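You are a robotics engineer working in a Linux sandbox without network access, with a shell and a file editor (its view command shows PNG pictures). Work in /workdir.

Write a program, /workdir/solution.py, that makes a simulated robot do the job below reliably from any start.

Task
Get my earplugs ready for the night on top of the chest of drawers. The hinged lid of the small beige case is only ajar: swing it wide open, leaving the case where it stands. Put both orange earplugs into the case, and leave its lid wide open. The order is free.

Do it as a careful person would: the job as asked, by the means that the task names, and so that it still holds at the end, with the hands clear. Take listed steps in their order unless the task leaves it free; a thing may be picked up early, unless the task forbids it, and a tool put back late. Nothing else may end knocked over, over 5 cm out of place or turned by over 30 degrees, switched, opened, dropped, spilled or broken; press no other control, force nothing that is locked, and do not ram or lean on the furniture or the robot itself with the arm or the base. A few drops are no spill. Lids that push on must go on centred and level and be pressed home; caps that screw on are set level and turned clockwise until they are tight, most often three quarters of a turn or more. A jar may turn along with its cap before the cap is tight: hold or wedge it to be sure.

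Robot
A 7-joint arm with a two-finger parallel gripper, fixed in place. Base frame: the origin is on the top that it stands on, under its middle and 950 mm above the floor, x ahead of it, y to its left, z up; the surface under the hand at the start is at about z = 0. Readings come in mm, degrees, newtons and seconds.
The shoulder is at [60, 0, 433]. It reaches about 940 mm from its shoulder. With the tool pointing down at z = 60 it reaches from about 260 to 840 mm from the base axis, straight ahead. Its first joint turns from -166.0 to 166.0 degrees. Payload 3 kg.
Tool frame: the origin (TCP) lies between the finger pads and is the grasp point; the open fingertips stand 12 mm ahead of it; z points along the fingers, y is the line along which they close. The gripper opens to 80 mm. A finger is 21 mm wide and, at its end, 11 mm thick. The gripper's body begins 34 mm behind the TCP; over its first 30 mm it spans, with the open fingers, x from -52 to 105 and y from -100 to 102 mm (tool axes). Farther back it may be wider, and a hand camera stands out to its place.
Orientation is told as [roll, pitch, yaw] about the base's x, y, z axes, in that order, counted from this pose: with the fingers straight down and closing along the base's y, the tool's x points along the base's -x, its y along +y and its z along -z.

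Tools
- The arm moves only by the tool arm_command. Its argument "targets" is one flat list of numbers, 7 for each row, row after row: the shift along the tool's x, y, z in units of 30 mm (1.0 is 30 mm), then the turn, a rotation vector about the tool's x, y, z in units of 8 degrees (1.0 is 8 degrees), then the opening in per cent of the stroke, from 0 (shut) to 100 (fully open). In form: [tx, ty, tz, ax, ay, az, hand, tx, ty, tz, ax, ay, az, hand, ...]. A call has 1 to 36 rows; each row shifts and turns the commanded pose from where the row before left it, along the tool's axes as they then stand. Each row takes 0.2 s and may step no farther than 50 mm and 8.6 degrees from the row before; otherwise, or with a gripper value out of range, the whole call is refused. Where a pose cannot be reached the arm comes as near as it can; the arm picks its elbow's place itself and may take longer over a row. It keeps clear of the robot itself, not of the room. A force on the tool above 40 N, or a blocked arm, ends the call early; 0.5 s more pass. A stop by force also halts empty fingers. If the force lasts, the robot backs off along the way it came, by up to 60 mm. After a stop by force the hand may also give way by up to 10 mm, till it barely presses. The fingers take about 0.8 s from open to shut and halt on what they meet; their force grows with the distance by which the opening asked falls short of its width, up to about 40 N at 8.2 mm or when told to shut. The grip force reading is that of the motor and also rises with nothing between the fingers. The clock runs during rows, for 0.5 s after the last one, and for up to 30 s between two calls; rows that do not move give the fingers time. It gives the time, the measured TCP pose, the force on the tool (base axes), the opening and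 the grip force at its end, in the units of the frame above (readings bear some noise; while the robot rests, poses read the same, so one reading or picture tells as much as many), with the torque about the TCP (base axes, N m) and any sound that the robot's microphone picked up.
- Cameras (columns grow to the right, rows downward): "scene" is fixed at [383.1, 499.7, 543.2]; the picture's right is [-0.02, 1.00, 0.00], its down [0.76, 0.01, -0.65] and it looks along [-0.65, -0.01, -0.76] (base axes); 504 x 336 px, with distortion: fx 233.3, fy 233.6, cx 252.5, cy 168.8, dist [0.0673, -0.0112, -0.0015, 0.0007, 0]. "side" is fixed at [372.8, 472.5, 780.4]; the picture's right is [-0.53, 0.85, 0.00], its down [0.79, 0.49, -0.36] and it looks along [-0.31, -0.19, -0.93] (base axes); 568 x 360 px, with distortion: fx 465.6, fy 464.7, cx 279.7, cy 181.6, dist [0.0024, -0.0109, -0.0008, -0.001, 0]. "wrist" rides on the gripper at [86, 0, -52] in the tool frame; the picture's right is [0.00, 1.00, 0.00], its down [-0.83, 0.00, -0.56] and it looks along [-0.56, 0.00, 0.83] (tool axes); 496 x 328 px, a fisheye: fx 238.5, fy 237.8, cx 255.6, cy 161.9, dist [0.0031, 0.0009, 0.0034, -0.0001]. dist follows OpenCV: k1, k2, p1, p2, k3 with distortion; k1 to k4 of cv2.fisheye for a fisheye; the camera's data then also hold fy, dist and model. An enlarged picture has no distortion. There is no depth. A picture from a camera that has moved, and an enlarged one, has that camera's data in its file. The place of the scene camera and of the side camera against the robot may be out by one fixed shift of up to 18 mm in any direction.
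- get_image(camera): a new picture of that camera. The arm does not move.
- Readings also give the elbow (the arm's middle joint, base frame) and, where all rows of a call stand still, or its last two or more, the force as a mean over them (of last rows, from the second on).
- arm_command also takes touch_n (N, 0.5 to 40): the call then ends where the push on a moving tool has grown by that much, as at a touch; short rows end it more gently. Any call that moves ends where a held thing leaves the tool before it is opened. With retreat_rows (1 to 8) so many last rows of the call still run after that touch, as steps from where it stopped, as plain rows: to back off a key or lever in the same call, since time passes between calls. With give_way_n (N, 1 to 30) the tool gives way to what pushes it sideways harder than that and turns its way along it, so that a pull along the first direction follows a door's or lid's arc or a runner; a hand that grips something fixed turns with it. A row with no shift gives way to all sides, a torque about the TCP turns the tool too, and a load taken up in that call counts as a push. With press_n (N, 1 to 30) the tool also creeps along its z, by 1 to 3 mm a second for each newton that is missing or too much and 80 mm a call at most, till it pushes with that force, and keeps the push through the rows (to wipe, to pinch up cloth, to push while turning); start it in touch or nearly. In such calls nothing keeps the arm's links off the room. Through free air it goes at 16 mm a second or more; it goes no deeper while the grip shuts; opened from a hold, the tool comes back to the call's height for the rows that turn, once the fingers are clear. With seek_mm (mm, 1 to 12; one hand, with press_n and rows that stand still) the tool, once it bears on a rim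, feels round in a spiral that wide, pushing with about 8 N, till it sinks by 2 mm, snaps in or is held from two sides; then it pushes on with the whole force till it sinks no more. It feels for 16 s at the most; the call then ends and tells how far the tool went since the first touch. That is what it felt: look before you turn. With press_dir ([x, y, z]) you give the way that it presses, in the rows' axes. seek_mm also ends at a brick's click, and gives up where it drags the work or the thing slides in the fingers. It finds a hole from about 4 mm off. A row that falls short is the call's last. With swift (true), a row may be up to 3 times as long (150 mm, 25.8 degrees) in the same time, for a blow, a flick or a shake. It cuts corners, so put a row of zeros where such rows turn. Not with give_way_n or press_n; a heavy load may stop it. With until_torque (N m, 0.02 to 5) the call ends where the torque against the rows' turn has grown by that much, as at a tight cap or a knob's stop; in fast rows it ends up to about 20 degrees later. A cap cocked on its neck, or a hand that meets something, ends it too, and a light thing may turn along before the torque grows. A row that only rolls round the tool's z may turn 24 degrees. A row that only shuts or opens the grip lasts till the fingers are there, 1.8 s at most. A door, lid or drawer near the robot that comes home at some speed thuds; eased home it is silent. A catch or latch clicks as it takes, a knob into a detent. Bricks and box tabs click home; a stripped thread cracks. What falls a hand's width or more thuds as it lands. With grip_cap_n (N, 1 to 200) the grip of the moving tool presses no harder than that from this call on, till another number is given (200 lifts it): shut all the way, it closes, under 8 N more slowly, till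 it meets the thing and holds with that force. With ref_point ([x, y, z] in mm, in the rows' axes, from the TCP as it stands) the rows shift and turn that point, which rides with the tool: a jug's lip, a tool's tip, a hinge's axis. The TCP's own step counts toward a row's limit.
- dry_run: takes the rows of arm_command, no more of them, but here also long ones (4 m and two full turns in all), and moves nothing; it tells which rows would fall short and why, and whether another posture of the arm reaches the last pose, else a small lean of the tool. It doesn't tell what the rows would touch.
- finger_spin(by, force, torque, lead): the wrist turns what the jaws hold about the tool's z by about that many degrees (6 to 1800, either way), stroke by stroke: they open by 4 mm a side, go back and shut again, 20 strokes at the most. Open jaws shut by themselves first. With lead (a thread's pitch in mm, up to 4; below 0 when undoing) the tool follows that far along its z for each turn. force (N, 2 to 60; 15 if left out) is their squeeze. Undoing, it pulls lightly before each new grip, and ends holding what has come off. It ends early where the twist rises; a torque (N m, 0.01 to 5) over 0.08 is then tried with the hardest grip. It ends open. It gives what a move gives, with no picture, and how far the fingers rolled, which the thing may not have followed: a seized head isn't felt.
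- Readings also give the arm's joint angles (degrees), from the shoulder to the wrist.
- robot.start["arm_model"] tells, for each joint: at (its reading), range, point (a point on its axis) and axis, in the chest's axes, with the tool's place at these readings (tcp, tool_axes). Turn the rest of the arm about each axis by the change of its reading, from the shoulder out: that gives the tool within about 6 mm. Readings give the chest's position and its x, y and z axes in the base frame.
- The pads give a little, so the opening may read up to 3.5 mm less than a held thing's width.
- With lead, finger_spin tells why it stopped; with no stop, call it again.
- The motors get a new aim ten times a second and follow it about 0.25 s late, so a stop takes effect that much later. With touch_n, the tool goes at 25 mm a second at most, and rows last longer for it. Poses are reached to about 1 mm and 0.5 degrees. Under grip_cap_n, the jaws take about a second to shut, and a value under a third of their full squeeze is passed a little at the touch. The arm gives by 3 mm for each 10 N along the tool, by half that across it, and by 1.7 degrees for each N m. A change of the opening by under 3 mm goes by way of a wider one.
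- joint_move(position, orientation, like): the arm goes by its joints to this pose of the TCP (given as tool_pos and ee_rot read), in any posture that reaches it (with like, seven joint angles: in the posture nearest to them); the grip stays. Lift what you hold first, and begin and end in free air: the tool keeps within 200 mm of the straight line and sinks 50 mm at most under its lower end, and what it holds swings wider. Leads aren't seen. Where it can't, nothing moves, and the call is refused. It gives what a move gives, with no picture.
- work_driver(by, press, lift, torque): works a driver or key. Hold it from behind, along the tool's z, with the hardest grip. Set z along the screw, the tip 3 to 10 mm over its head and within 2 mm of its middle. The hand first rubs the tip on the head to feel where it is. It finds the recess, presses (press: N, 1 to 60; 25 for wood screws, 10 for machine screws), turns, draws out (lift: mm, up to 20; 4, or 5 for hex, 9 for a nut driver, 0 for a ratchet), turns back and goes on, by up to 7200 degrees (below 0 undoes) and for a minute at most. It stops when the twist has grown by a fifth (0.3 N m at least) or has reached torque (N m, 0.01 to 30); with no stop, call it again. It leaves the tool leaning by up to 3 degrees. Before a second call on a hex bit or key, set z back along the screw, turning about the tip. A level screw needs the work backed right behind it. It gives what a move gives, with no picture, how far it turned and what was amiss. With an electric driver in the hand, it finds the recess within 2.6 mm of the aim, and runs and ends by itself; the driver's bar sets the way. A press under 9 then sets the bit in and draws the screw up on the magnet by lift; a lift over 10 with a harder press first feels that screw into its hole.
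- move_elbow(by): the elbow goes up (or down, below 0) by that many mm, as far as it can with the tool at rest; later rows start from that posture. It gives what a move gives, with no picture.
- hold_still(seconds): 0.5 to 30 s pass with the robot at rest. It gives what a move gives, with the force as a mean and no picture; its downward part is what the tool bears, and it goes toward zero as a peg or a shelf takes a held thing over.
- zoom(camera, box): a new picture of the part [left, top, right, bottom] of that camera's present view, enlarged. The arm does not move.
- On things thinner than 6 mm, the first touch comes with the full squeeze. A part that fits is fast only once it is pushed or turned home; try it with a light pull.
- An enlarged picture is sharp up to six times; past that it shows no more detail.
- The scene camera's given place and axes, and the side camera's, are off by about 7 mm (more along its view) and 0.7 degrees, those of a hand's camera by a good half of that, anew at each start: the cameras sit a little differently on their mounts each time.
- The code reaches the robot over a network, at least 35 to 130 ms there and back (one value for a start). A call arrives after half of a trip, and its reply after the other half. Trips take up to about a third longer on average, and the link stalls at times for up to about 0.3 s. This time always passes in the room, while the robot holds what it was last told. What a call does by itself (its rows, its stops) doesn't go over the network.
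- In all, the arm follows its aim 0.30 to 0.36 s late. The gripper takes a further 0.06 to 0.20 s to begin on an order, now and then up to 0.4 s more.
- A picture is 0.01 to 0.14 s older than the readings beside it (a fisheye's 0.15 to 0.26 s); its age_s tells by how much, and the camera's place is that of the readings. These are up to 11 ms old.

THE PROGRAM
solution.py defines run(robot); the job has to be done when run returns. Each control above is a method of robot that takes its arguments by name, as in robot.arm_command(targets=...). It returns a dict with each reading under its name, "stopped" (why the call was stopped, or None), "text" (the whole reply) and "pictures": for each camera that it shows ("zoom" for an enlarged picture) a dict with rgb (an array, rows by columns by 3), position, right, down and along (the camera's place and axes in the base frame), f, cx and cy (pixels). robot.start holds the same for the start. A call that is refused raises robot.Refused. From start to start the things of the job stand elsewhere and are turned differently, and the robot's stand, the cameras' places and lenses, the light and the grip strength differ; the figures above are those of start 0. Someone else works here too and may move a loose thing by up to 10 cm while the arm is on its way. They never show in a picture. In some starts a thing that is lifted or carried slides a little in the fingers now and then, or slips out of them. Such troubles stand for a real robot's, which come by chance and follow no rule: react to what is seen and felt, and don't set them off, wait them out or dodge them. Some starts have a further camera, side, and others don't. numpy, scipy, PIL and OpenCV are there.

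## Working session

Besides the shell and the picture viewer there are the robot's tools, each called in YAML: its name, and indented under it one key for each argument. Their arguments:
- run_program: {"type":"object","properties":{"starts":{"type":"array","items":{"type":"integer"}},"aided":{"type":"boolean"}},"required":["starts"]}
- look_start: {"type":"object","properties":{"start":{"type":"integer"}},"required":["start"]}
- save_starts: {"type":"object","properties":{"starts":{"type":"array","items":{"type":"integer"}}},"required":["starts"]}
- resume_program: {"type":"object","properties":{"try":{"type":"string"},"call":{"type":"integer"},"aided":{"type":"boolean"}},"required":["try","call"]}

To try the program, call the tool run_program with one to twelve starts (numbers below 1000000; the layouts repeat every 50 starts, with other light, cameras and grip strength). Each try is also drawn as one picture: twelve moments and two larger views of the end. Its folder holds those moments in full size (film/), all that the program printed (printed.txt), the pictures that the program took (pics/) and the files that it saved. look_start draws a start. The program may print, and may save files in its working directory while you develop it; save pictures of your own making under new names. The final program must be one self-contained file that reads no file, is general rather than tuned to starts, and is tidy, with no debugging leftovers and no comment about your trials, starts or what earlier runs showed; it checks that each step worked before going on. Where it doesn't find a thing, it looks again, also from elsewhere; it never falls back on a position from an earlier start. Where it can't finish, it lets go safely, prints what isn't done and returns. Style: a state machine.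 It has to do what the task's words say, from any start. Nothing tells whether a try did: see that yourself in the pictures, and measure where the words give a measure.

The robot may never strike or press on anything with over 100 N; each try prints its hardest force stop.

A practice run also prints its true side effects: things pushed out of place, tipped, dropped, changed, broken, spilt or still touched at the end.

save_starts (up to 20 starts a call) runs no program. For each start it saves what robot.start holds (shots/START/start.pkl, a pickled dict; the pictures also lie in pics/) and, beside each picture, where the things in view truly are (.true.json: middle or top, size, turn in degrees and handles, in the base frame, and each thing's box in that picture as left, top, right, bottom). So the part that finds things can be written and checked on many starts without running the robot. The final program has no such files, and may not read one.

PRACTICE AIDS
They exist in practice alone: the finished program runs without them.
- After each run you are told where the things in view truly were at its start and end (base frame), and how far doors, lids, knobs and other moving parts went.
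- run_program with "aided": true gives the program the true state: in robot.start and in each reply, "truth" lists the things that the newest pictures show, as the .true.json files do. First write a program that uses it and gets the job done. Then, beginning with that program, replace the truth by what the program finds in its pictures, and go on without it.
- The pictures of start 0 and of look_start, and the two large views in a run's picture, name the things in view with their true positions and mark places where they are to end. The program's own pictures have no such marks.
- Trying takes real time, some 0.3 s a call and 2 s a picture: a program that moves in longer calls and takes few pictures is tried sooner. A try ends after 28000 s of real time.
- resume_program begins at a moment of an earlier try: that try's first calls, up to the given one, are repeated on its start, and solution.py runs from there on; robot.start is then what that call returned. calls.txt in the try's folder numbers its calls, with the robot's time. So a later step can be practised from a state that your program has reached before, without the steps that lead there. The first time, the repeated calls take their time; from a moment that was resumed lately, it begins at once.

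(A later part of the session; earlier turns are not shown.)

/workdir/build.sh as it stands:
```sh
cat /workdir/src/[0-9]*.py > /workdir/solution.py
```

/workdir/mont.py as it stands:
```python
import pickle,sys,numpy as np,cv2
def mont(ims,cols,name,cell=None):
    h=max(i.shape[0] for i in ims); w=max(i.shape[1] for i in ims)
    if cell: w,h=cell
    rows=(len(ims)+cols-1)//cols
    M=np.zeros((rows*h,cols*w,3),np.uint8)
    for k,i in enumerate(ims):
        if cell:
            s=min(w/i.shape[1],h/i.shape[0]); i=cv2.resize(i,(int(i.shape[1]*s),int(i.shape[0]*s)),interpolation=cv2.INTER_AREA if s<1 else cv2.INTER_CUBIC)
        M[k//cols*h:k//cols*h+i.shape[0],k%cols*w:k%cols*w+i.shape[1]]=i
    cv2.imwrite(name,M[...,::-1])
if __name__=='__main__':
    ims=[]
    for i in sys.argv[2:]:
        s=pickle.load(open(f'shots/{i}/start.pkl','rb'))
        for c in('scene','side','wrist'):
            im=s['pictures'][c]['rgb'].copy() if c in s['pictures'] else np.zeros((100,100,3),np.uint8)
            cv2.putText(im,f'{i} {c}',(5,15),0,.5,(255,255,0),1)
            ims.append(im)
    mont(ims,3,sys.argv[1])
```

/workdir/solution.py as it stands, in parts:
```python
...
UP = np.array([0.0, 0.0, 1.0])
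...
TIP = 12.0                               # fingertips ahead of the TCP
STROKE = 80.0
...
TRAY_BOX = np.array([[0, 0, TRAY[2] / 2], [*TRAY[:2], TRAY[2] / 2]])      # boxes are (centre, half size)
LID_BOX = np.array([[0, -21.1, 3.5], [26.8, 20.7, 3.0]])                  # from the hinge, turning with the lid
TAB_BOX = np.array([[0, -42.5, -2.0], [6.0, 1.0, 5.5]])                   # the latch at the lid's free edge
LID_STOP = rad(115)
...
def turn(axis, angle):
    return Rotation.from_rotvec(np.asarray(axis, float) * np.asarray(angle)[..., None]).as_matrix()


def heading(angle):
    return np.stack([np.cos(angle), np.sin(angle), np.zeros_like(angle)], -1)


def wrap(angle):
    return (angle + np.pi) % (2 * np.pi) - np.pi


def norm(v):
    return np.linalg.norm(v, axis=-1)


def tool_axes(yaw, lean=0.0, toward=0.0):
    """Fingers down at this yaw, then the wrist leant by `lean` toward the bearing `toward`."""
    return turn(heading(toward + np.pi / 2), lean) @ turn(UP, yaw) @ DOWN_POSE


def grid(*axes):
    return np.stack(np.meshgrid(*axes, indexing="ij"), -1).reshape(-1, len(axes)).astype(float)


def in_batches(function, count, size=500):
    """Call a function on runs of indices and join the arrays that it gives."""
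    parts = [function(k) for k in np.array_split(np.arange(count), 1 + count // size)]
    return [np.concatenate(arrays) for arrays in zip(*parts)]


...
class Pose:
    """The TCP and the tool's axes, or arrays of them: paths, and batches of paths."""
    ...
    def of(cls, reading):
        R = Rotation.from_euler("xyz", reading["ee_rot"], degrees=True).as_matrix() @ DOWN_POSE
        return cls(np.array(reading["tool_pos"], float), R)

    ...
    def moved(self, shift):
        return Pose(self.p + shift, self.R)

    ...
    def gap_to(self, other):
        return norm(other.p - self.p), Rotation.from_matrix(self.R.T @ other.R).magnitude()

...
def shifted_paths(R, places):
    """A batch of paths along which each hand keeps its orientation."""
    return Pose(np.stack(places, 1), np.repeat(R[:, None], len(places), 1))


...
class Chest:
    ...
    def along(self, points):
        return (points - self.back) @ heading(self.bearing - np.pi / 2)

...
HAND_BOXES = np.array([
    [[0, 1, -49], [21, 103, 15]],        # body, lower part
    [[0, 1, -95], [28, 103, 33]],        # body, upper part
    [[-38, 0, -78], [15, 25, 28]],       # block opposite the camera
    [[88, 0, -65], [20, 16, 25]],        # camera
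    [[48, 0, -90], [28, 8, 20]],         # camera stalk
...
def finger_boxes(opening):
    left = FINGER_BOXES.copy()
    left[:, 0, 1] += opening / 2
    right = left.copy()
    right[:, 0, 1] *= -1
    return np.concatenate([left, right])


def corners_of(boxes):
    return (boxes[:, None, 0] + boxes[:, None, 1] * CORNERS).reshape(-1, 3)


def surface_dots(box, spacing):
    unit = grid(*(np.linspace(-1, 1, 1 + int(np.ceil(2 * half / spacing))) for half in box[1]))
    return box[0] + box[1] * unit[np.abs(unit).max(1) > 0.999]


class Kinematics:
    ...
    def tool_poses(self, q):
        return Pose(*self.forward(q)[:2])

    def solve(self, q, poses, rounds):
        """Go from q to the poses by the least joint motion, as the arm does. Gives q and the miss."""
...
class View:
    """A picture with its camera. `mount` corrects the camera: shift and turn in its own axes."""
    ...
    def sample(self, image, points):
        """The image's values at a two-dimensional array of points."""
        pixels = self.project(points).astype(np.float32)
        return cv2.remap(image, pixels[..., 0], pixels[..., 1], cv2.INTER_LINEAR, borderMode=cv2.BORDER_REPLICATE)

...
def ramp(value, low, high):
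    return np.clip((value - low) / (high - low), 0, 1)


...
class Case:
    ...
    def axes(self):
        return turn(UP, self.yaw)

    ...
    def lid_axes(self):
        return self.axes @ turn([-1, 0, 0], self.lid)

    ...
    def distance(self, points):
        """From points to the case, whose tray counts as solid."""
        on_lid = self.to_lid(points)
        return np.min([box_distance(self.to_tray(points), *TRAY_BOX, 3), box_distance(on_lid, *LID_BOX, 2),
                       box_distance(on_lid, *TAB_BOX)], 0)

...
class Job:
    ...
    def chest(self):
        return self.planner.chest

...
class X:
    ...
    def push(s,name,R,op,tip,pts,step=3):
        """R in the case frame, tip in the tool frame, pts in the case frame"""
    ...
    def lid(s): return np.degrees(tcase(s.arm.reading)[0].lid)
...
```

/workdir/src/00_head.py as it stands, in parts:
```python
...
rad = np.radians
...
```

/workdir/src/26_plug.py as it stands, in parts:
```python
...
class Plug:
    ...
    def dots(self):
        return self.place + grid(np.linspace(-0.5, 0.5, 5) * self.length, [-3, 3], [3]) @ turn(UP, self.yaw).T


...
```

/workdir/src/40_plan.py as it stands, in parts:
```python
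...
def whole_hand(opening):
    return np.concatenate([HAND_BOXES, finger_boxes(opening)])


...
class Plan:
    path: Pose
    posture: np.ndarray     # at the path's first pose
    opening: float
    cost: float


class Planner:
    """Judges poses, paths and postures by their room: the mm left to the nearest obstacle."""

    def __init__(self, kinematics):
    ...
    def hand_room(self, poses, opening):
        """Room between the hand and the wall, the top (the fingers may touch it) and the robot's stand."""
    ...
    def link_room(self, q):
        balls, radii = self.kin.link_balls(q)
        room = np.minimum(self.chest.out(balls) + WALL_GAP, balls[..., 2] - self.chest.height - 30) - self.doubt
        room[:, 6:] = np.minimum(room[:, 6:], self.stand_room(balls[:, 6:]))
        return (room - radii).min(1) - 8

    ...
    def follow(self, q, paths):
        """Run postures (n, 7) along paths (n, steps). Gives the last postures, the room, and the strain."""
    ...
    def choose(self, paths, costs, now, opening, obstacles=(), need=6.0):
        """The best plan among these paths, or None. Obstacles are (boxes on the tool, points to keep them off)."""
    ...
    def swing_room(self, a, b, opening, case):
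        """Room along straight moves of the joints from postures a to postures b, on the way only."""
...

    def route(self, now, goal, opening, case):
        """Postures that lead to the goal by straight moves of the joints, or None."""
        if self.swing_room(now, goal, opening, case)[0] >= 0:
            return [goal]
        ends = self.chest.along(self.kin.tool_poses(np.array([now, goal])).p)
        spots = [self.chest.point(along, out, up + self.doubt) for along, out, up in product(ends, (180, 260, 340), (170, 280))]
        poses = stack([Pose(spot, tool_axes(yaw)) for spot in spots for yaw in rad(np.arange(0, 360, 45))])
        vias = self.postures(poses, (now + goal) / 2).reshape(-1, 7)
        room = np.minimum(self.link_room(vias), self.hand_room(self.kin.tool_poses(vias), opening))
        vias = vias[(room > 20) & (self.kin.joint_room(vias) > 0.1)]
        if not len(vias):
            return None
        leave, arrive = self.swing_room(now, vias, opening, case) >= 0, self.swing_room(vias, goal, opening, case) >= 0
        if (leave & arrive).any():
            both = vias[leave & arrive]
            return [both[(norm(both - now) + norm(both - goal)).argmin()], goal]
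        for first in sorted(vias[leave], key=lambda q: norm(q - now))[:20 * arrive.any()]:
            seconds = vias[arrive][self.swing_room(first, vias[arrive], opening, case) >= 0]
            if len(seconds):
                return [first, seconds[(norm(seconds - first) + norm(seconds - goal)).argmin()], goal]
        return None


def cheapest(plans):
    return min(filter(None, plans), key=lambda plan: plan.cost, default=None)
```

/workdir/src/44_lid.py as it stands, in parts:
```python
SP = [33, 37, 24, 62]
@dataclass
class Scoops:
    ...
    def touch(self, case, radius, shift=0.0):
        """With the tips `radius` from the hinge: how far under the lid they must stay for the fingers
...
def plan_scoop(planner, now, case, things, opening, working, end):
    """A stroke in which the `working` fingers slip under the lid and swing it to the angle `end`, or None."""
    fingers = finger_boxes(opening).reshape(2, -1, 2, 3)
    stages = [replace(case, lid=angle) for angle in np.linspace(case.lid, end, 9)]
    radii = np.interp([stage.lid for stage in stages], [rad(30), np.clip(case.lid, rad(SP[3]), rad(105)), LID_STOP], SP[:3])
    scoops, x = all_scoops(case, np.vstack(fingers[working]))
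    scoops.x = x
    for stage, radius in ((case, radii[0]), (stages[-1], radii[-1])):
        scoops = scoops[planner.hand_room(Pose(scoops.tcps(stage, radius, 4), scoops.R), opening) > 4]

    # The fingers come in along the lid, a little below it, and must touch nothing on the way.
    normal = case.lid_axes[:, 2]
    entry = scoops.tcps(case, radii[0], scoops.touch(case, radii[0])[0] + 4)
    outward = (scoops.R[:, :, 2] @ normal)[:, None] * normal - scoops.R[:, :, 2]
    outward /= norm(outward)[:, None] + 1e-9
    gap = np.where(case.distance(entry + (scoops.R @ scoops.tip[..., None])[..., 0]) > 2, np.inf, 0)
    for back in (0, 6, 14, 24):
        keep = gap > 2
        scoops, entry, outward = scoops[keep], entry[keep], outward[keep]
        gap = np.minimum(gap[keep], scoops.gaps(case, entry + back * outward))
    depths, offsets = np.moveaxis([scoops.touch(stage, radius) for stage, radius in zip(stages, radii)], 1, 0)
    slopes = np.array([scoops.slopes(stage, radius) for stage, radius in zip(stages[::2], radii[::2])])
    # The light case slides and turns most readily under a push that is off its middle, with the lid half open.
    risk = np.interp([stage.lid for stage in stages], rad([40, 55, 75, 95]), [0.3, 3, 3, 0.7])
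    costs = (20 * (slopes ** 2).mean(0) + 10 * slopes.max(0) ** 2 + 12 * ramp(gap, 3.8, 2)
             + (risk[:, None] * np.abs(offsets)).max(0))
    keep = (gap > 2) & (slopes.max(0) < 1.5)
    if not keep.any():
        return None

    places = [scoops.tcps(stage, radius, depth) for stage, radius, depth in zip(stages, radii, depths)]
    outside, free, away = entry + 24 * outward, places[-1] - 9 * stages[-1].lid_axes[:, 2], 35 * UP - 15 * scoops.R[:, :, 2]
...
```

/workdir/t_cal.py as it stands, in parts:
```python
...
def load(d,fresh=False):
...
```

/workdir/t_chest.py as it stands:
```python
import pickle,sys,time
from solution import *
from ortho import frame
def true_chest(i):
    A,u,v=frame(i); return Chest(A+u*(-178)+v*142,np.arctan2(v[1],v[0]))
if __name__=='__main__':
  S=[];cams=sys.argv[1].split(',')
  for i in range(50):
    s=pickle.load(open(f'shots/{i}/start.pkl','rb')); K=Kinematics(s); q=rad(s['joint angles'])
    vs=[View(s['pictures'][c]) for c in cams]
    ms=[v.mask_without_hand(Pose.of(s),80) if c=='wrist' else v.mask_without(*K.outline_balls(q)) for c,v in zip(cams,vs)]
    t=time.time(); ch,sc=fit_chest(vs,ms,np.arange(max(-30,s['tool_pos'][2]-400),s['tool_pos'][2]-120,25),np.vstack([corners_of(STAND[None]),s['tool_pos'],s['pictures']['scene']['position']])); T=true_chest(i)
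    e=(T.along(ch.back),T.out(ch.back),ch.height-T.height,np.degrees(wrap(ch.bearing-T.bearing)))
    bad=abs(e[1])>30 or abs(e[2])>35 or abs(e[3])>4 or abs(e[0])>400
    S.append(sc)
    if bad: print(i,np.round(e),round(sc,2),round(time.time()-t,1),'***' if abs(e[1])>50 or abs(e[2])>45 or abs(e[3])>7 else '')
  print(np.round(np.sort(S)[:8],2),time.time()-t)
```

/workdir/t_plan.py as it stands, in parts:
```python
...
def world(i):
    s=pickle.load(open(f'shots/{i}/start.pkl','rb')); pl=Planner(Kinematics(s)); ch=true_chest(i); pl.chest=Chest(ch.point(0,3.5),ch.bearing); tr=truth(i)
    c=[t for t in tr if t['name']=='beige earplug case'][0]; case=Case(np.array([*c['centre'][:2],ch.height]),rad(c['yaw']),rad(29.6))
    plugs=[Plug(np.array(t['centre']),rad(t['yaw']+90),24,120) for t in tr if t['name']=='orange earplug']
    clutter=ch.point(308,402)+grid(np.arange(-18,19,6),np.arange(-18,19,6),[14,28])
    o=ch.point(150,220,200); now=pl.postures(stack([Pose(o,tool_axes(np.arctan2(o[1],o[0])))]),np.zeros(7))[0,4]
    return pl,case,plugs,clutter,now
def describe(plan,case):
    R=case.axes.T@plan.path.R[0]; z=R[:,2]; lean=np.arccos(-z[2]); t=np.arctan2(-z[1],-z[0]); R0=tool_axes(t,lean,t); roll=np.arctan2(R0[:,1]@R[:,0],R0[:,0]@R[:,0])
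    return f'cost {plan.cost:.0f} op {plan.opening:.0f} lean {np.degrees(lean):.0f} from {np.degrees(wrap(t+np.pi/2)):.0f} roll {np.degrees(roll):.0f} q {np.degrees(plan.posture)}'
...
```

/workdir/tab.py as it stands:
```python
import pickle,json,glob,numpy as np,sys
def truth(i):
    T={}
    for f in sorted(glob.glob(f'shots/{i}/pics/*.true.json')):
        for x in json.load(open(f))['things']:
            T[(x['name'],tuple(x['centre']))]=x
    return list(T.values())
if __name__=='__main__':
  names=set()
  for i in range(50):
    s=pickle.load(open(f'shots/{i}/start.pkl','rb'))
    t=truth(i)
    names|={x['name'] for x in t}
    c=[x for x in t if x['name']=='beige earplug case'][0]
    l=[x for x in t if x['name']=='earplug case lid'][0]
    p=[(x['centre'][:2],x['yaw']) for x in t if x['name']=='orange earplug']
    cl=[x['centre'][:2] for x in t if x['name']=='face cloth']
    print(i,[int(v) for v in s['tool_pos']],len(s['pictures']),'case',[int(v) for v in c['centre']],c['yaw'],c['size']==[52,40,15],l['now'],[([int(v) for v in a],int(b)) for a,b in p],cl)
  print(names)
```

run_program:
  starts: [0,19,3,23,42,48]
  aided: true

```text
start 0: the program ran to its end; ended at 67 s after 27 calls; force stops 0; side effects: none; picture: runs/019_start0/film.png
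truly, at the start (base frame, mm): earplug case lid middle [185.0, 397.0, 28.0], turned to 29.6 degrees (shut 0.0, open 115.0); orange earplug middle [198.0, 481.0, 4.0], turned 135.0 degrees; beige earplug case middle [187.0, 393.0, 8.0], turned 19.0 degrees; orange earplug middle [311.0, 453.0, 4.0], turned 135.0 degrees; face cloth middle [2.0, 113.0, 3.0]
truly, at the end (base frame, mm): earplug case lid middle [177.0, 428.0, 33.0], turned to 113.6 degrees (shut 0.0, open 115.0); orange earplug middle [198.0, 481.0, 4.0], turned 135.0 degrees; beige earplug case middle [187.0, 397.0, 8.0], turned 19.0 degrees; orange earplug middle [311.0, 453.0, 4.0], turned 135.0 degrees; black usb charger middle [474.0, 389.0, 13.0], turned -135.0 degrees; face cloth middle [2.0, 113.0, 3.0]
truly, parts that move: earplug case lid turns from 0 (shut) to 115 (open) degrees: 29.6 at the start, 29.5 to 113.6 on the way, 113.6 at the end
pinch 32 30(0,0,0) w53.8 f3.1 30(0,0,0) 42(-1,1,0,T1)F1 55(1,2,0)F1 55(1,2,0) 55(1,2,0)
pinch 21 55(0,0,0) w53.7 f4.5 54(0,0,0) 68(-1,1,0)F1 84(-1,1,0,T1)F1 84(0,1,0) 84(0,1,0)
pinch 10 84(0,0,0) w53.6 f4.2 83(-1,0,0) 97(0,0,0)F1 114(0,1,0)F1 114(0,1,0) 114(0,1,0)

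start 19: the program ran to its end; ended at 86 s after 37 calls; force stops 0; side effects: none; picture: runs/019_start19/film.png
truly, at the start (base frame, mm): earplug case lid middle [101.0, 511.0, 28.0], turned to 29.6 degrees (shut 0.0, open 115.0); orange earplug middle [163.0, 445.0, 4.0], turned 135.0 degrees; beige earplug case middle [97.0, 513.0, 8.0], turned -114.0 degrees; orange earplug middle [276.0, 417.0, 4.0], turned 135.0 degrees; black usb charger middle [438.0, 354.0, 13.0], turned -135.0 degrees
truly, at the end (base frame, mm): earplug case lid middle [129.0, 501.0, 33.0], turned to 114.9 degrees (shut 0.0, open 115.0); orange earplug middle [163.0, 445.0, 4.0], turned 135.0 degrees; beige earplug case middle [99.0, 515.0, 8.0], turned -114.0 degrees; orange earplug middle [276.0, 417.0, 4.0], turned 135.0 degrees; black usb charger middle [438.0, 354.0, 13.0], turned -135.0 degrees
truly, parts that move: earplug case lid turns from 0 (shut) to 115 (open) degrees: 29.6 at the start, 28.7 to 115 on the way, 114.9 at the end
pinch 67 30(0,0,0) w53.8 f3.0 29(0,0,0) 29(0,0,0,T6)F2 42(0,2,0)F0 42(-1,2,0) 42(-1,2,0)
pinch 47 42(0,0,0) w54.1 f3.9 42(-1,-0,0) 56(-1,-0,0,T2)F0 67(0,0,0,T1)F1 67(0,0,0) 67(0,0,0)
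pinch 23 67(0,0,0) w53.9 f3.4 67(0,0,0) 78(-0,1,1,T1)F2 90(-0,1,0)F1 90(-0,1,0) 90(-0,1,0)
pinch 7 90(0,0,0) w53.8 f1.7 90(0,-1,0) 104(1,-2,0,T1)F1 115(-1,-2,0,T2)F1 115(-1,-2,0) 115(-1,-2,0)

start 3: the program ran to its end; ended at 100 s after 39 calls; force stops 0; side effects: earplug case was pushed out of place; picture: runs/019_start3/film.png
truly, at the start (base frame, mm): earplug case lid middle [282.0, 266.0, 28.0], turned to 29.6 degrees (shut 0.0, open 115.0); orange earplug middle [430.0, 150.0, 4.0], turned 90.0 degrees; beige earplug case middle [286.0, 265.0, 8.0], turned 78.0 degrees; orange earplug middle [490.0, 50.0, 4.0], turned 90.0 degrees; black usb charger middle [560.0, -110.0, 13.0], turned -180.0 degrees
truly, at the end (base frame, mm): earplug case lid middle [249.0, 279.0, 35.0], turned to 97.7 degrees (shut 0.0, open 115.0); orange earplug middle [430.0, 150.0, 4.0], turned 90.0 degrees; beige earplug case middle [265.0, 257.0, 8.0], turned 37.0 degrees; orange earplug middle [490.0, 50.0, 4.0], turned 90.0 degrees; face cloth middle [31.0, 29.0, 3.0]; top chest drawer middle [250.0, -4.0, -140.0], slid to 0.0 (shut 0.0, open 343.0); black usb charger middle [560.0, -110.0, 13.0], turned -180.0 degrees
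truly, parts that move: earplug case lid turns from 0 (shut) to 115 (open) degrees: 29.6 at the start, 29.6 to 97.7 on the way, 97.7 at the end; top chest drawer slides from 0 (shut) to 343 (open) mm: 0 at the start, 0 to 0 on the way, 0 at the end; second chest drawer slides from 0 (shut) to 343 (open) mm: 0 at the start, 0 to 0 on the way, 0 at the end
cost 63 op 80 lean 38 from -20 roll -15 tip [-67. -13.  11.] [-20. -22. -22.] 30(0,0,0) 34(1,1,-1) 38(2,1,-1) 45(3,3,-2) 45(3,3,-2)
cost 61 op 80 lean 52 from -20 roll 15 tip [-57.   8.  37.] [-18. -18. -18.] 45(0,0,0) 53(-1,1,-2) 63(-3,2,-5) 66(-6,7,-11) 66(-6,7,-11)
cost 49 op 80 lean 45 from -30 roll -30 tip [-41.  -5.  21.] [0. 1. 1.] 66(0,0,0) 66(0,0,0) 71(0,0,0) 78(-0,1,0) 78(-0,1,0)
no route
cost 47 op 80 lean 52 from -60 roll 15 tip [  2. -38.  32.] [-12. -17. -22.] 78(0,0,0) 89(0,0,-2) 93(-5,2,-12) 94(-6,3,-14) 94(-6,3,-14)
no route
cost 37 op 80 lean 30 from -60 roll 45 tip [-34. -27.  31.] [-25. -25. -25.] 94(0,0,0) 96(-3,0,-7) 97(-4,2,-11) 98(-5,2,-14) 98(-5,2,-14)

start 23: the program ran to its end; ended at 85 s after 24 calls; force stops 0; side effects: none; picture: runs/019_start23/film.png
truly, at the start (base frame, mm): earplug case lid middle [481.0, -64.0, 28.0], turned to 29.6 degrees (shut 0.0, open 115.0); orange earplug middle [481.0, -198.0, 4.0], turned 45.0 degrees; beige earplug case middle [477.0, -64.0, 8.0], turned -91.0 degrees; orange earplug middle [453.0, -311.0, 4.0], turned 45.0 degrees; face cloth middle [113.0, -2.0, 3.0]; black usb charger middle [389.0, -474.0, 13.0], turned 135.0 degrees
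truly, at the end (base frame, mm): earplug case lid middle [512.0, -64.0, 33.0], turned to 113.3 degrees (shut 0.0, open 115.0); orange earplug middle [481.0, -198.0, 4.0], turned 45.0 degrees; beige earplug case middle [479.0, -64.0, 8.0], turned -89.0 degrees; orange earplug middle [453.0, -311.0, 4.0], turned 45.0 degrees; black usb charger middle [389.0, -474.0, 13.0], turned 135.0 degrees; face cloth middle [113.0, -2.0, 3.0]
truly, parts that move: earplug case lid turns from 0 (shut) to 115 (open) degrees: 29.6 at the start, 29.6 to 113.3 on the way, 113.3 at the end
cost 45 op 20 lean 38 from 10 roll 0 tip [ 21. -22.  14.] [4. 0. 4.] 30(0,0,0) 32(0,0,0) 37(0,0,1) 44(-1,-0,0) 44(-1,-0,0)
cost 19 op 80 lean 38 from 20 roll 15 tip [ 43. -15.  16.] [-3. -1. -2.] 44(0,0,0) 49(-0,1,1) 62(1,1,1) 74(1,2,1) 74(1,2,1)
cost 28 op 80 lean 30 from 30 roll 30 tip [47. -6. 31.] [-0.  3.  7.] 74(0,0,0) 80(0,0,0) 99(0,0,1) 113(0,0,1) 113(0,0,1)

start 42: the program ran to its end; ended at 119 s after 35 calls; force stops 0; side effects: none; picture: runs/019_start42/film.png
truly, at the start (base frame, mm): earplug case lid middle [46.0, 349.0, 28.0], turned to 29.6 degrees (shut 0.0, open 115.0); orange earplug middle [233.0, 445.0, 4.0], turned 135.0 degrees; beige earplug case middle [50.0, 351.0, 8.0], turned 113.0 degrees; orange earplug middle [346.0, 417.0, 4.0], turned 135.0 degrees; black usb charger middle [509.0, 354.0, 13.0], turned -135.0 degrees
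truly, at the end (base frame, mm): earplug case lid middle [19.0, 337.0, 33.0], turned to 115.0 degrees (shut 0.0, open 115.0); orange earplug middle [233.0, 445.0, 4.0], turned 135.0 degrees; beige earplug case middle [50.0, 350.0, 8.0], turned 113.0 degrees; orange earplug middle [346.0, 417.0, 4.0], turned 135.0 degrees; face cloth middle [37.0, 78.0, 3.0]; top chest drawer middle [215.0, 209.0, -140.0], slid to 0.0 (shut 0.0, open 343.0); black usb charger middle [509.0, 354.0, 13.0], turned -135.0 degrees
truly, parts that move: earplug case lid turns from 0 (shut) to 115 (open) degrees: 29.6 at the start, 29.6 to 115 on the way, 115 at the end; top chest drawer slides from 0 (shut) to 343 (open) mm: 0 at the start, 0 to 0 on the way, 0 at the end; second chest drawer slides from 0 (shut) to 343 (open) mm: 0 at the start, 0 to 0 on the way, 0 at the end
cost 43 op 20 lean 30 from -10 roll -0 tip [-18. -24.  14.] [-0. -2. -2.] 30(0,0,0) 31(0,1,0) 41(0,1,0) 45(1,2,0) 45(1,2,0)
no route
cost 15 op 80 lean 30 from 0 roll -90 tip [ 0. 22. 50.] [-0.  0.  0.] 45(0,0,0) 54(-1,0,0) 67(-1,1,0) 74(-1,1,0) 74(-1,1,0)
cost 13 op 80 lean 15 from -60 roll 60 tip [-13. -51.  32.] [1. 0. 1.] 74(0,0,0) 80(-1,1,0) 93(-1,1,0) 51(-0,12,0,T44) 81(-1,0,0)
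cost 14 op 80 lean 15 from -80 roll 45 tip [-17. -45.  37.] [1. 0. 1.] 81(0,0,0) 86(0,0,0) 99(0,0,0) 115(0,-2,0,T5) 115(-0,-3,0)

start 48: the program ran to its end; ended at 104 s after 28 calls; force stops 0; side effects: none; picture: runs/019_start48/film.png
truly, at the start (base frame, mm): earplug case lid middle [96.0, 510.0, 28.0], turned to 29.6 degrees (shut 0.0, open 115.0); orange earplug middle [163.0, 445.0, 4.0], turned 135.0 degrees; beige earplug case middle [95.0, 514.0, 8.0], turned -176.0 degrees; orange earplug middle [276.0, 417.0, 4.0], turned 135.0 degrees; black usb charger middle [438.0, 354.0, 13.0], turned -135.0 degrees
truly, at the end (base frame, mm): earplug case lid middle [94.0, 466.0, 33.0], turned to 115.0 degrees (shut 0.0, open 115.0); orange earplug middle [163.0, 445.0, 4.0], turned 135.0 degrees; beige earplug case middle [95.0, 499.0, 8.0], turned 178.0 degrees; orange earplug middle [276.0, 417.0, 4.0], turned 135.0 degrees; top chest drawer middle [144.0, 209.0, -140.0], slid to 0.0 (shut 0.0, open 343.0); black usb charger middle [438.0, 354.0, 13.0], turned -135.0 degrees; face cloth middle [-34.0, 78.0, 3.0]
truly, parts that move: earplug case lid turns from 0 (shut) to 115 (open) degrees: 29.6 at the start, 29.6 to 115 on the way, 115 at the end; top chest drawer slides from 0 (shut) to 343 (open) mm: 0 at the start, 0 to 0 on the way, 0 at the end
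cost 82 op 80 lean 45 from -80 roll 30 tip [-19.  30.  32.] [-25. -25. -25.] 30(0,0,0) 38(0,0,0) 44(0,0,0) 49(1,1,-1) 49(1,1,-1)
cost 57 op 80 lean 52 from -70 roll 15 tip [-18.  33.  37.] [-12.  -9. -10.] 49(0,0,0) 56(0,1,-2) 64(-1,4,-4) 68(-1,7,-5) 68(-1,7,-5)
cost 13 op 80 lean 52 from -80 roll 15 tip [ 5. 37. 45.] [ 0. -2. -2.] 68(0,0,0) 74(-0,2,0) 88(-0,3,0) 89(-0,6,0) 89(-0,6,0)
cost 10 op 80 lean 30 from -90 roll -0 tip [ 3. 49. 46.] [ 1. -2. -5.] 89(0,0,0) 91(0,0,0) 101(0,0,0) 115(-0,1,0,T1) 115(-0,1,0)
```

```bash
cd /workdir && python3 - <<'EOF'
p='/workdir/src/44_lid.py'; s=open(p).read()
s=s.replace("SP = [33, 37, 24, 62]","SP = [34, 37, 35, 60]")
s=s.replace("rad([40, 55, 75, 95]), [0.3, 3, 3, 0.7])","rad([42, 60]), [0.3, 3])")
s=s.replace('''    # The fingers come in along''','''    offset = np.abs(scoops.touch(stages[6], radii[6])[1])
    scoops = scoops[offset < (9 if end > rad(60) else 30)] if (offset < 9).sum() > 9999999 else scoops
    # The fingers come in along''')
open(p,'w').write(s)
EOF
sh build.sh; cat > t_push.py <<'EOF'
from t_plan import *
np.set_printoptions(precision=1)
for i in map(int,sys.argv[1:]):
    pl,case,plugs,clutter,now=world(i); things=np.vstack([clutter]+[p.dots() for p in plugs])
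    print(i,case.place)
    for a,b in ((29.6,55),(46,65),(50,70),(55,75),(65,85),(75,95),(85,105),(95,115)):
        case.lid=rad(a); t=time.time()
        plan=cheapest([plan_scoop(pl,now,case,things,o,w,rad(b)) for o,w in ((20,[0,1]),(0,[0,1]),(80,[0]),(80,[1]))])
        print('  ',a,b,plan and describe(plan,case),plan and plan.info[0][[0,4,8]],plan and plan.info[1].max(),round(time.time()-t,1),flush=True)
EOF
export OMP_NUM_THREADS=1 OPENBLAS_NUM_THREADS=1; (python3 t_push.py 3 > a.txt 2>&1 & python3 t_push.py 48 > b.txt 2>&1; wait); cat a.txt b.txt; python3 - <<'EOF'
from mont import mont
import cv2,glob
fs=sorted(glob.glob('/workdir/runs/019_start3/film/*.png')); print(fs)
mont([cv2.imread(f)[...,::-1] for f in (fs[0],fs[5],fs[7],fs[9])]+[cv2.imread('/workdir/shots/3/pics/000_wrist.png')[...,::-1]],3,'/workdir/v/a.png',cell=(520,360))
EOF
```

```text
3 [286. 265.   0.]
   29.6 55 cost 60 op 80 lean 38 from -20 roll 15 q [-32.8  39.1  45.1 154.1  -2.6  25.5  61.8] [-20. -19. -19.] 0.4 5.5
   46 65 cost 32 op 80 lean 45 from -30 roll 15 q [-40.   44.6  49.7 154.9   3.   24.3  63.4] [-1. -1. -1.] 0.3 7.6
   50 70 cost 26 op 80 lean 52 from -30 roll 15 q [-44.1  48.9  49.7 152.3   2.4  30.9  61.3] [-1. -1. -1.] 0.5 6.8
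   55 75 cost 36 op 80 lean 38 from -50 roll -30 q [-42.5  47.3  47.8 163.7   1.9   0.3  30.4] [-1. -2. -1.] 0.6 8.6
   65 85 cost 49 op 80 lean 38 from -50 roll -30 q [-43.6  46.3  49.7 165.4   2.8  -0.2  30.6] [-3. -2. -1.] 0.8 8.9
   75 95 cost 45 op 80 lean 30 from -80 roll 90 q [  8.4  23.1  24.3 155.2 127.8  20.3  84.3] [-0. -2. -4.] 0.6 7.9
   85 105 cost 54 op 80 lean 30 from -70 roll 90 q [ 18.3  19.1  16.  158.5 114.1  24.   91.3] [-13. -13. -14.] 0.0 8.2
   95 115 cost 53 op 80 lean 38 from -90 roll 30 q [ 22.7  19.2   9.7 158.6 134.5  34.   29.2] [-7. -7. -7.] 0.8 7.0
48 [ 95. 514.   0.]
   29.6 55 cost 82 op 80 lean 45 from -80 roll 30 q [ 30.4  54.6  38.8 111.4   2.9  53.1  78.1] [-25. -25. -24.] 0.7 3.0
   46 65 cost 71 op 80 lean 45 from -70 roll 15 q [ 34.   54.2  37.5 107.1  -0.2  61.   59.1] [-15. -14. -13.] 0.6 4.8
   50 70 cost 57 op 80 lean 52 from -80 roll 0 q [ 42.6  51.4  25.2 107.2  21.3  62.   34.8] [-17. -13. -11.] 0.5 5.5
   55 75 cost 51 op 80 lean 52 from -80 roll 0 q [ 42.3  50.4  25.2 108.2  21.6  62.1  34.7] [-15. -12. -11.] 0.5 6.5
   65 85 cost 21 op 80 lean 52 from -90 roll 15 q [ 37.7  46.5  31.3 118.8  28.9  51.1  52.3] [ 2. -1. -1.] 0.2 11.5
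   75 95 cost 16 op 80 lean 52 from -80 roll 15 q [ 41.5  45.9  27.4 114.2  23.4  60.1  49.9] [-0.  0.  0.] 0.4 17.0
   85 105 cost 10 op 80 lean 52 from -90 roll 0 q [ 66.9  39.3   0.3 118.7  51.3  63.9  22. ] [1. 0. 0.] 0.2 18.7
   95 115 cost 10 op 80 lean 15 from -120 roll -30 q [ 40.7  29.6  33.8 144.7  -7.3   8.4  73.8] [-0. -0. -1.] 0.3 20.8
['/workdir/runs/019_start3/film/00_0s.png', '/workdir/runs/019_start3/film/01_7s.png', '/workdir/runs/019_start3/film/02_21s.png', '/workdir/runs/019_start3/film/03_29s.png', '/workdir/runs/019_start3/film/04_41s.png', '/workdir/runs/019_start3/film/05_50s.png', '/workdir/runs/019_start3/film/06_62s.png', '/workdir/runs/019_start3/film/07_67s.png', '/workdir/runs/019_start3/film/08_82s.png', '/workdir/runs/019_start3/film/09_89s.png', '/workdir/runs/019_start3/film/10_100s.png', '/workdir/runs/019_start3/film/11_100s.png']
```

View /workdir/v/a.png

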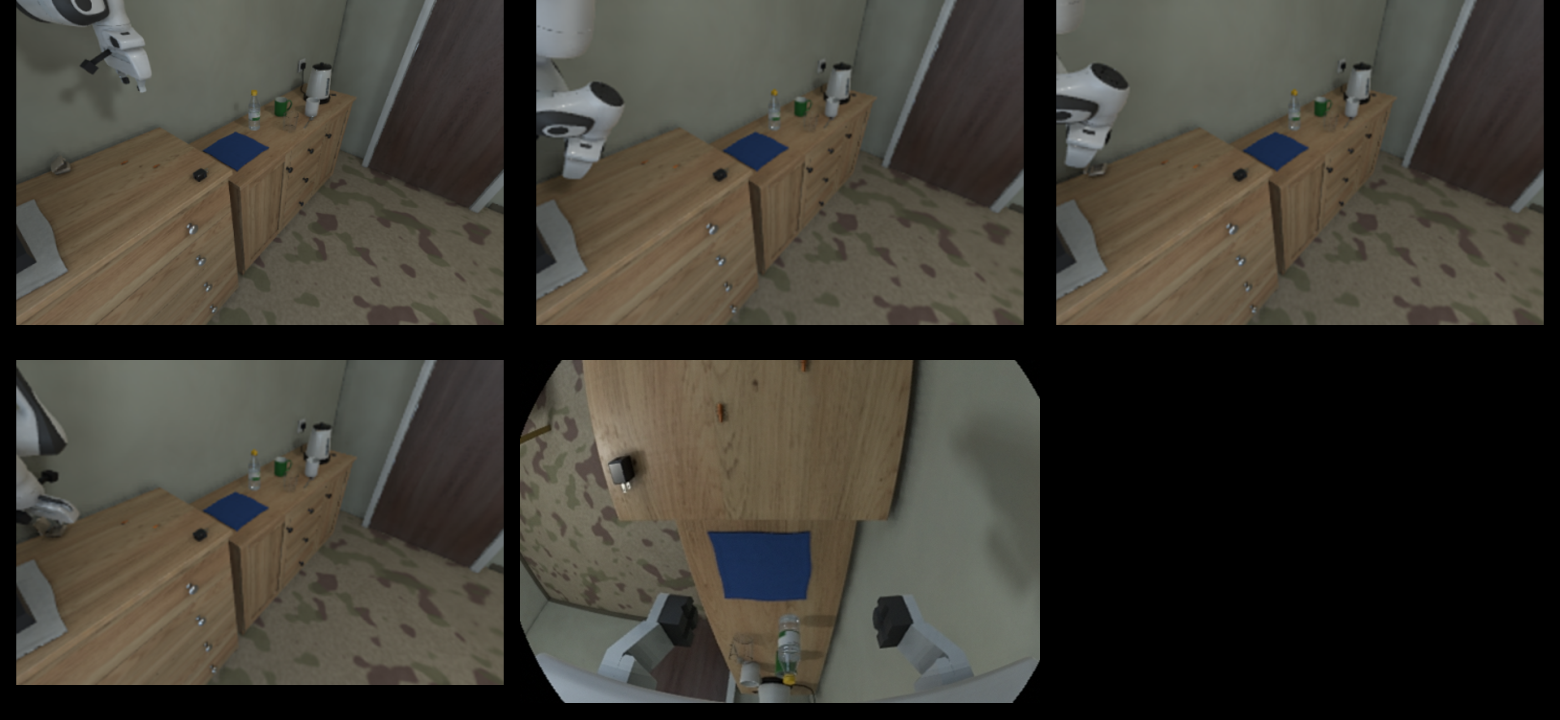

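```bash
cd /workdir && rm src/43_pinch.py && cat > src/44_lid.py <<'EOF'
# ---------------------------------------------------------------- swinging the lid
# A plan for the lid has two poses of approach, the stroke, and two poses of retreat.

def plan_pinch(planner, now, case, things):
    """A stroke in which the hand pinches the lid across its width and turns with it as far as there is room; or None."""
    width, left = 2 * LID_BOX[1, 0], LID_STOP - rad(1) - case.lid
    spans = [left / parts for parts in (1, 1.4, 2, 3, 5) if parts == 1 or left / parts > rad(12)]
    flip, lean, radius, span = grid([-np.pi / 2, np.pi / 2], rad(np.arange(-70, 61, 7)), [34, 26], spans).T
    R = case.axes @ tool_axes(flip, lean, np.pi / 2)
    tcp = case.hinge + (LID_BOX[0] * UP - np.outer(radius, [0, 1, 0])) @ case.lid_axes.T - 4 * R[:, :, 2]

    # Turning about a line just behind the hinge eases the case up rather than pressing on it.
    pivot = case.hinge + case.axes[:, 1]
    shares, backs = np.array([[0, 0, *np.linspace(0, 1, 9), 1, 1], [45, 20, *np.zeros(9), 20, 45]])
    swings = turn(-case.axes[:, 0], np.outer(span, shares).ravel()).reshape(len(span), -1, 3, 3)
    R = swings @ R[:, None]
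    paths = Pose(pivot + (swings @ (tcp - pivot)[:, None, :, None])[..., 0] - backs[:, None] * R[..., 2], R)

    steepest = np.maximum(np.abs(lean), np.abs(lean + span))
    costs = 0.3 * (34 - radius) + 9 * (left / span - 1) + 8 * (span < left) + 12 * ramp(steepest, rad(35), rad(75))
    hand, tray = whole_hand(width + 14), case.place + surface_dots(TRAY_BOX, 4) @ case.axes.T
    plan = planner.choose(paths, costs, now, width + 14, [(hand, things), (hand, tray), (finger_boxes(width), tray)], need=5)
    return plan and replace(plan, pinch=width)


@dataclass
class Pushes:
    """A batch of ways to hold a fingertip under the lid: the hand's axes, the tip on the tool, its place along the lid."""
    R: np.ndarray
    tip: np.ndarray
    x: np.ndarray
    dots: np.ndarray        # on the working fingers, in the tool frame

    RADIUS = 35.0           # of the tip from the hinge

    @classmethod
    def every(cls, case, fingers):
        toward, lean, roll = grid(rad(np.arange(-120, 121, 10)), rad([15, 30, 38, 45, 52]), rad(np.arange(0, 360, 15))).T
        toward = toward + case.yaw - np.pi / 2
        R = tool_axes(toward + roll, lean, toward)
        corners = corners_of(fingers)
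        corners = corners[corners[:, 2] > TIP - 1]
        lead = np.exp((R[:, :, 2] + 1.2 * UP)[:, None] @ R @ corners.T / 2)[:, 0]
        kind, x = grid(np.arange(len(R)), np.arange(-20, 21, 4)).T
        kind, tips = kind.astype(int), lead @ corners / lead.sum(1, keepdims=True)
        return cls(R[kind], tips[kind], x, np.vstack([surface_dots(box, 3 if box[0, 2] > -5 else 8) for box in fingers]))

    def __getitem__(self, index):
        return Pushes(self.R[index], self.tip[index], self.x[index], self.dots)

    def touch(self, case, dx=0.0, dy=0.0):
        """How far under the lid the shifted tips must stay for the fingers just to touch it, and where along it they touch."""
        def batch(k):
            offsets = (self.dots - self.tip[k, None]) @ (self.R[k].transpose(0, 2, 1) @ case.lid_axes)
            x, y, z = np.moveaxis(offsets, -1, 0).astype(np.float32, order="C")
            x += self.x[k, None] + dx
            y += dy - self.RADIUS
            reach = np.max([z - 4 * np.maximum(np.maximum(np.abs(x) - wide, np.abs(y - middle) - deep) + 0.7, 0) - level + thick
                            for (_, middle, level), (wide, deep, thick) in (LID_BOX.tolist(), TAB_BOX.tolist())], 0)
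            weights = np.exp(1.5 * (reach - reach.max(1, keepdims=True)))
            return reach.max(1), (weights * x).sum(1) / weights.sum(1)
        return in_batches(batch, len(self.R))

    def tcps(self, case, depth):
        """The TCPs that put the tips this far under the lid."""
        spots = np.column_stack(np.broadcast_arrays(self.x, -self.RADIUS, -depth))
        return case.hinge + spots @ case.lid_axes.T - (self.R @ self.tip[..., None])[..., 0]

    def slopes(self, case):
        """How steeply the lid would slip off the fingers; 0 where they push squarely."""
        depth, *around = (self.touch(case, *shift)[0] for shift in ((0, 0), (-2.5, 0), (2.5, 0), (0, -2.5), (0, 2.5)))
        return norm(np.abs(np.array(around) - depth).reshape(2, 2, -1).max(1).T) / 2.5

    def gaps(self, case, tcp):
        """The distance between the working fingers and the case."""
        return in_batches(lambda k: [case.distance(tcp[k, None] + self.dots @ self.R[k].transpose(0, 2, 1)).min(1)], len(tcp))[0]


def plan_push(planner, now, case, things, opening, working, offset_limit):
    """A short stroke in which the `working` fingers slip under the lid and push it within this much of its middle; or None."""
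    end = LID_STOP if case.lid > LID_STOP - rad(34) else case.lid + rad(26)
    stages = [replace(case, lid=angle) for angle in np.linspace(case.lid, end, 4)]
    fingers = finger_boxes(opening).reshape(2, -1, 2, 3)
    pushes = Pushes.every(case, np.vstack(fingers[working]))
    for stage in stages[::3]:
        pushes = pushes[planner.hand_room(Pose(pushes.tcps(stage, 4), pushes.R), opening) > 4]
    pushes = pushes[np.abs(pushes.touch(stages[2])[1]) < offset_limit]

    # The fingers come in along the lid, a little below it, and must touch nothing on the way.
    normal = case.lid_axes[:, 2]
    entry = pushes.tcps(case, pushes.touch(case)[0] + 4)
    outward = (pushes.R[:, :, 2] @ normal)[:, None] * normal - pushes.R[:, :, 2]
    outward /= norm(outward)[:, None] + 1e-9
    gap = np.full(len(entry), np.inf)
    for back in (0, 6, 14, 24):
        gap = np.minimum(gap, pushes.gaps(case, entry + back * outward))
        pushes, entry, outward, gap = (part[gap > 2] for part in (pushes, entry, outward, gap))
    if not len(gap):
        return None

    # Off its middle, a push slides and turns the light case once the lid is past about 50 degrees.
    depths, offsets = np.moveaxis([pushes.touch(stage) for stage in stages], 1, 0)
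    risk = np.interp([stage.lid for stage in stages], rad([45, 62]), [0.3, 3])
    slopes = np.array([pushes.slopes(stage) for stage in stages])
    costs = 20 * (slopes ** 2).mean(0) + 10 * slopes.max(0) ** 2 + 12 * ramp(gap, 3.8, 2) + (risk * np.abs(offsets.T)).max(1)
    costs[slopes.max(0) > 1.5] = np.inf

    places = [pushes.tcps(stage, depth) for stage, depth in zip(stages, depths)]
    outside, free, away = entry + 24 * outward, places[-1] - 9 * stages[-1].lid_axes[:, 2], 35 * UP - 15 * pushes.R[:, :, 2]
    paths = shifted_paths(pushes.R, [outside + away, outside, entry, *places, free, free + away])
    idle = np.vstack([HAND_BOXES, *(fingers[k] for k in (0, 1) if k not in working)])
    swept = np.vstack([stage.dots()[::2] for stage in stages[::3]])
    return planner.choose(paths, costs, now, opening, [(whole_hand(opening), things), (idle, swept)], need=5)


def plan_lid(planner, now, case, things):
    """The next stroke on the lid: a pinch, or where the wall leaves no good room for that, a push."""
    plans = [plan_pinch(planner, now, case, things)]
    for good_enough, offset_limit in ((70, 5), (45, 30)):
        if cheapest(plans) and cheapest(plans).cost < good_enough:
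            break
        plans += [plan_push(planner, now, case, things, opening, working, offset_limit)
                  for opening, working in ((20, [0, 1]), (0, [0, 1]), (STROKE, [0]), (STROKE, [1]))]
    return cheapest(plans)


EOF
python3 - <<'EOF'
p='/workdir/src/40_plan.py'; s=open(p).read()
s=s.replace("""    opening: float
    cost: float
""","""    opening: float
    cost: float
    pinch: float = 0.0      # the width that the fingers close on, if they do

    def way(self, start=None, stop=None):
        return [self.path[k] for k in range(len(self.path))[start:stop]]
""")
old=s[s.index("    def route(self"):s.index("        ends = self.chest.along(")]
new='''    def raised(self, q, opening, case):
        """The posture with the hand higher and farther from the wall, if it can go straight there; else q."""
        for up, out in ((80, 50), (80, 0), (40, 20)):
            pose = self.kin.tool_poses(q[None]).moved(up * UP - out * heading(self.chest.bearing))
            higher, miss = self.kin.solve(q[None], pose, 8)
            if miss[0] < 2 and self.link_room(higher)[0] > 0 and self.swing_room(q, higher, opening, case)[0] >= 0:
                return higher[0]
        return q

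    def route(self, now, goal, opening, case):
        """Postures that lead to the goal by straight moves of the joints, or None."""
        if self.swing_room(now, goal, opening, case)[0] >= 0:
            return [goal]
        first, last = self.raised(now, opening, case), self.raised(goal, opening, case)
        between = self.detour(first, last, opening, case)
        return None if between is None else [first, *between, last, goal]

    def detour(self, now, goal, opening, case):
        """Up to two postures high over the top by which the arm can swing from one posture to the other, or None."""
        if self.swing_room(now, goal, opening, case)[0] >= 0:
            return []
'''
s=s.replace(old,new)
s=s.replace("return [both[(norm(both - now) + norm(both - goal)).argmin()], goal]","return [both[(norm(both - now) + norm(both - goal)).argmin()]]")
s=s.replace("return [first, seconds[(norm(seconds - first) + norm(seconds - goal)).argmin()], goal]","return [first, seconds[(norm(seconds - first) + norm(seconds - goal)).argmin()]]")
open(p,'w').write(s)
EOF
sh build.sh; cat > t_pinch.py <<'EOF'
from t_plan import *
for i in map(int,sys.argv[1:]):
    pl,case,plugs,clutter,now=world(i); t=time.time()
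    things=np.vstack([clutter]+[p.dots() for p in plugs])
    print(f'{i} out {pl.chest.out(case.place):.0f} rel {np.degrees(wrap(case.yaw+np.pi/2-pl.chest.bearing)):.0f}:')
    for _ in range(7):
        t=time.time(); plan=plan_lid(pl,now,case,things)
        if plan is None: print('NONE'); break
        r=pl.route(now,plan.posture,80,case); now=pl.follow(plan.posture[None],plan.path[None])[0][0]
        if plan.pinch: case.lid+=plan.path[2].gap_to(plan.path[-1])[1]
        else: case.lid=LID_STOP if case.lid>LID_STOP-rad(34) else case.lid+rad(20)
        print('   ',plan.pinch,describe(plan,case),'route',r and len(r),'->',round(np.degrees(case.lid)),round(time.time()-t,1),flush=True)
        if case.lid>rad(110): break
EOF
export OMP_NUM_THREADS=1 OPENBLAS_NUM_THREADS=1; (python3 t_pinch.py 3 23 5 > a.txt 2>&1 & python3 t_pinch.py 42 48 19 26 > b.txt 2>&1; wait); cat a.txt b.txt
python3 - <<'EOF'
import pickle
from solution import *
S=pickle.load(open('runs/014_start0/shots.pkl','rb'))['shots']
for s in S:
    if s[0] in (70,105):
        v=View(s[1],s[3]); P=Pose.of(s[2]); x=np.arange(-22,23,2.)
        pts=P.p+np.column_stack([x,0*x,0*x+8.5])@P.R.T
        print(v.sample(cv2.blur(v.rgb,(3,3)),pts[None])[0].tolist())
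        print(v.sample(cv2.blur(v.rgb,(3,3)),(pts+P.R[:,1]*7)[None])[0][::3].tolist())
EOF
```

```text
3 out 23 rel 78:
    0.0 cost 44 op 80 lean 38 from -20 roll -135 q [-32.  37.  49. 155.   1.  25. -87.] route 3 -> 50 12.9
    0.0 cost 22 op 80 lean 38 from -20 roll -135 q [-34.  36.  53. 156.   1.  26. -85.] route 1 -> 70 7.1
    0.0 cost 23 op 80 lean 30 from -50 roll -135 q [-31.  41.  47. 157.  -2.   2. -61.] route 3 -> 90 8.4
    0.0 cost 43 op 80 lean 30 from -70 roll -165 q [-31.  41.  49. 165.  -2. -16. -71.] route 1 -> 115 5.9
23 out 47 rel -46:
    0.0 cost 20 op 20 lean 45 from 10 roll 0 q [-15.  27.  -5. 154. 150.  48.   2.] route 1 -> 50 9.5
    0.0 cost 10 op 80 lean 38 from 30 roll 15 q [-20.  27.  -1. 146. 121.  34.  26.] route 3 -> 70 16.1
    0.0 cost 15 op 80 lean 30 from 60 roll -135 q [-81.  44.  46. 149.  -7.   4. -50.] route 3 -> 90 13.9
    0.0 cost 18 op 80 lean 30 from 60 roll 165 q [ -84.   40.   50.  159.   -6.   -2. -108.] route 3 -> 115 7.6
5 out 299 rel -3:
    0.0 cost 14 op 20 lean 38 from -10 roll 0 q [-23.  -3.   6. 156. -33.  58. -24.] route 1 -> 50 22.1
    53.6 cost 69 op 68 lean 49 from 0 roll -0 q [-91. -52.  98. 163.  20.  52. -68.] route 1 -> 62 4.5
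    53.6 cost 54 op 68 lean 56 from 0 roll -0 q [-93. -54. 103. 160.  16.  55. -64.] route 1 -> 80 3.9
    53.6 cost 44 op 68 lean 63 from 0 roll -0 q [ -6.   8.  -3. 155. -45.  74. -14.] route 1 -> 97 3.2
    53.6 cost 25 op 68 lean 63 from 0 roll -0 q [ -7.   7.  -2. 156. -47.  74. -14.] route 1 -> 114 2.6
42 out 76 rel 68:
    0.0 cost 22 op 80 lean 38 from 0 roll -90 q [ 11.  48.  53. 145. -21.  37. -29.] route 3 -> 50 9.4
    0.0 cost 11 op 80 lean 38 from 10 roll -15 q [ 28.  37.  36. 141.  -2.  42.  19.] route 3 -> 70 19.4
    0.0 cost 12 op 80 lean 30 from 20 roll -30 q [ 28.  34.  40. 143. -14.  39.   8.] route 1 -> 90 16.9
    0.0 cost 14 op 80 lean 15 from -120 roll 15 q [  40.   22.   29.  152. -134.    8.  -49.] route 3 -> 115 9.9
48 out 42 rel 139:
    0.0 cost 71 op 80 lean 45 from -70 roll 30 q [ 34.  56.  37. 105.  -1.  62.  74.] route 3 -> 50 11.1
    0.0 cost 58 op 80 lean 52 from -70 roll 15 q [ 33.  58.  38. 102.   2.  68.  57.] route 1 -> 70 16.5
    0.0 cost 23 op 80 lean 52 from -80 roll 15 q [ 28.  54.  41. 114.   7.  57.  61.] route 1 -> 90 9.0
    0.0 cost 11 op 80 lean 52 from -90 roll 0 q [ 67.  39.   0. 119.  51.  64.  22.] route 3 -> 115 13.6
19 out 44 rel -159:
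    53.6 cost 66 op 68 lean 21 from -180 roll 180 q [ 40.  46.  34. 132. -19.   8. -72.] route 3 -> 46 0.4
    53.6 cost 41 op 68 lean 14 from -180 roll 180 q [ 48.  41.  27. 132. -22.  10. -66.] route 3 -> 69 0.7
    53.6 cost 23 op 68 lean 14 from -180 roll 180 q [ 45.  40.  30. 133. -24.  11. -65.] route 3 -> 91 0.8
    53.6 cost 6 op 68 lean 14 from -180 roll 180 q [ 47.  38.  28. 134. -14.  11. -73.] route 3 -> 114 0.8
26 out 180 rel -22:
    53.6 cost 47 op 68 lean 7 from 0 roll -0 q [  40.   33.   19.  146. -109.    4. -129.] route 3 -> 58 0.9
    53.6 cost 27 op 68 lean 28 from 0 roll -0 q [  -1.   52.   45.  147. -153.   13. -110.] route 3 -> 98 1.1
    53.6 cost 3 op 68 lean 7 from 0 roll -0 q [  73.   26.   -0.  157.  -28.  -10. -192.] route 3 -> 114 0.7
[[108, 94, 73], [107, 94, 72], [107, 94, 73], [107, 94, 74], [106, 93, 73], [81, 61, 45], [11, 2, 0], [24, 7, 3], [14, 3, 1], [16, 7, 4], [26, 11, 3], [17, 5, 1], [19, 7, 2], [26, 11, 4], [30, 14, 6], [46, 24, 11], [55, 29, 11], [72, 35, 6], [90, 47, 15], [70, 41, 17], [106, 95, 74], [108, 97, 75], [109, 96, 75]]
[[33, 36, 37], [27, 26, 23], [27, 25, 23], [27, 26, 23], [26, 24, 21], [27, 24, 20], [112, 98, 76], [105, 89, 71]]
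[[117, 103, 82], [116, 100, 81], [114, 98, 80], [110, 95, 76], [118, 95, 76], [25, 9, 5], [14, 3, 1], [10, 2, 1], [9, 1, 0], [19, 8, 3], [18, 7, 3], [22, 8, 3], [22, 9, 3], [23, 10, 3], [31, 15, 6], [41, 22, 8], [47, 23, 5], [73, 38, 10], [68, 37, 12], [115, 101, 82], [108, 95, 77], [114, 102, 83], [111, 99, 80]]
[[58, 60, 59], [23, 23, 21], [24, 24, 21], [24, 24, 20], [22, 22, 19], [23, 22, 19], [123, 111, 93], [116, 103, 86]]
```

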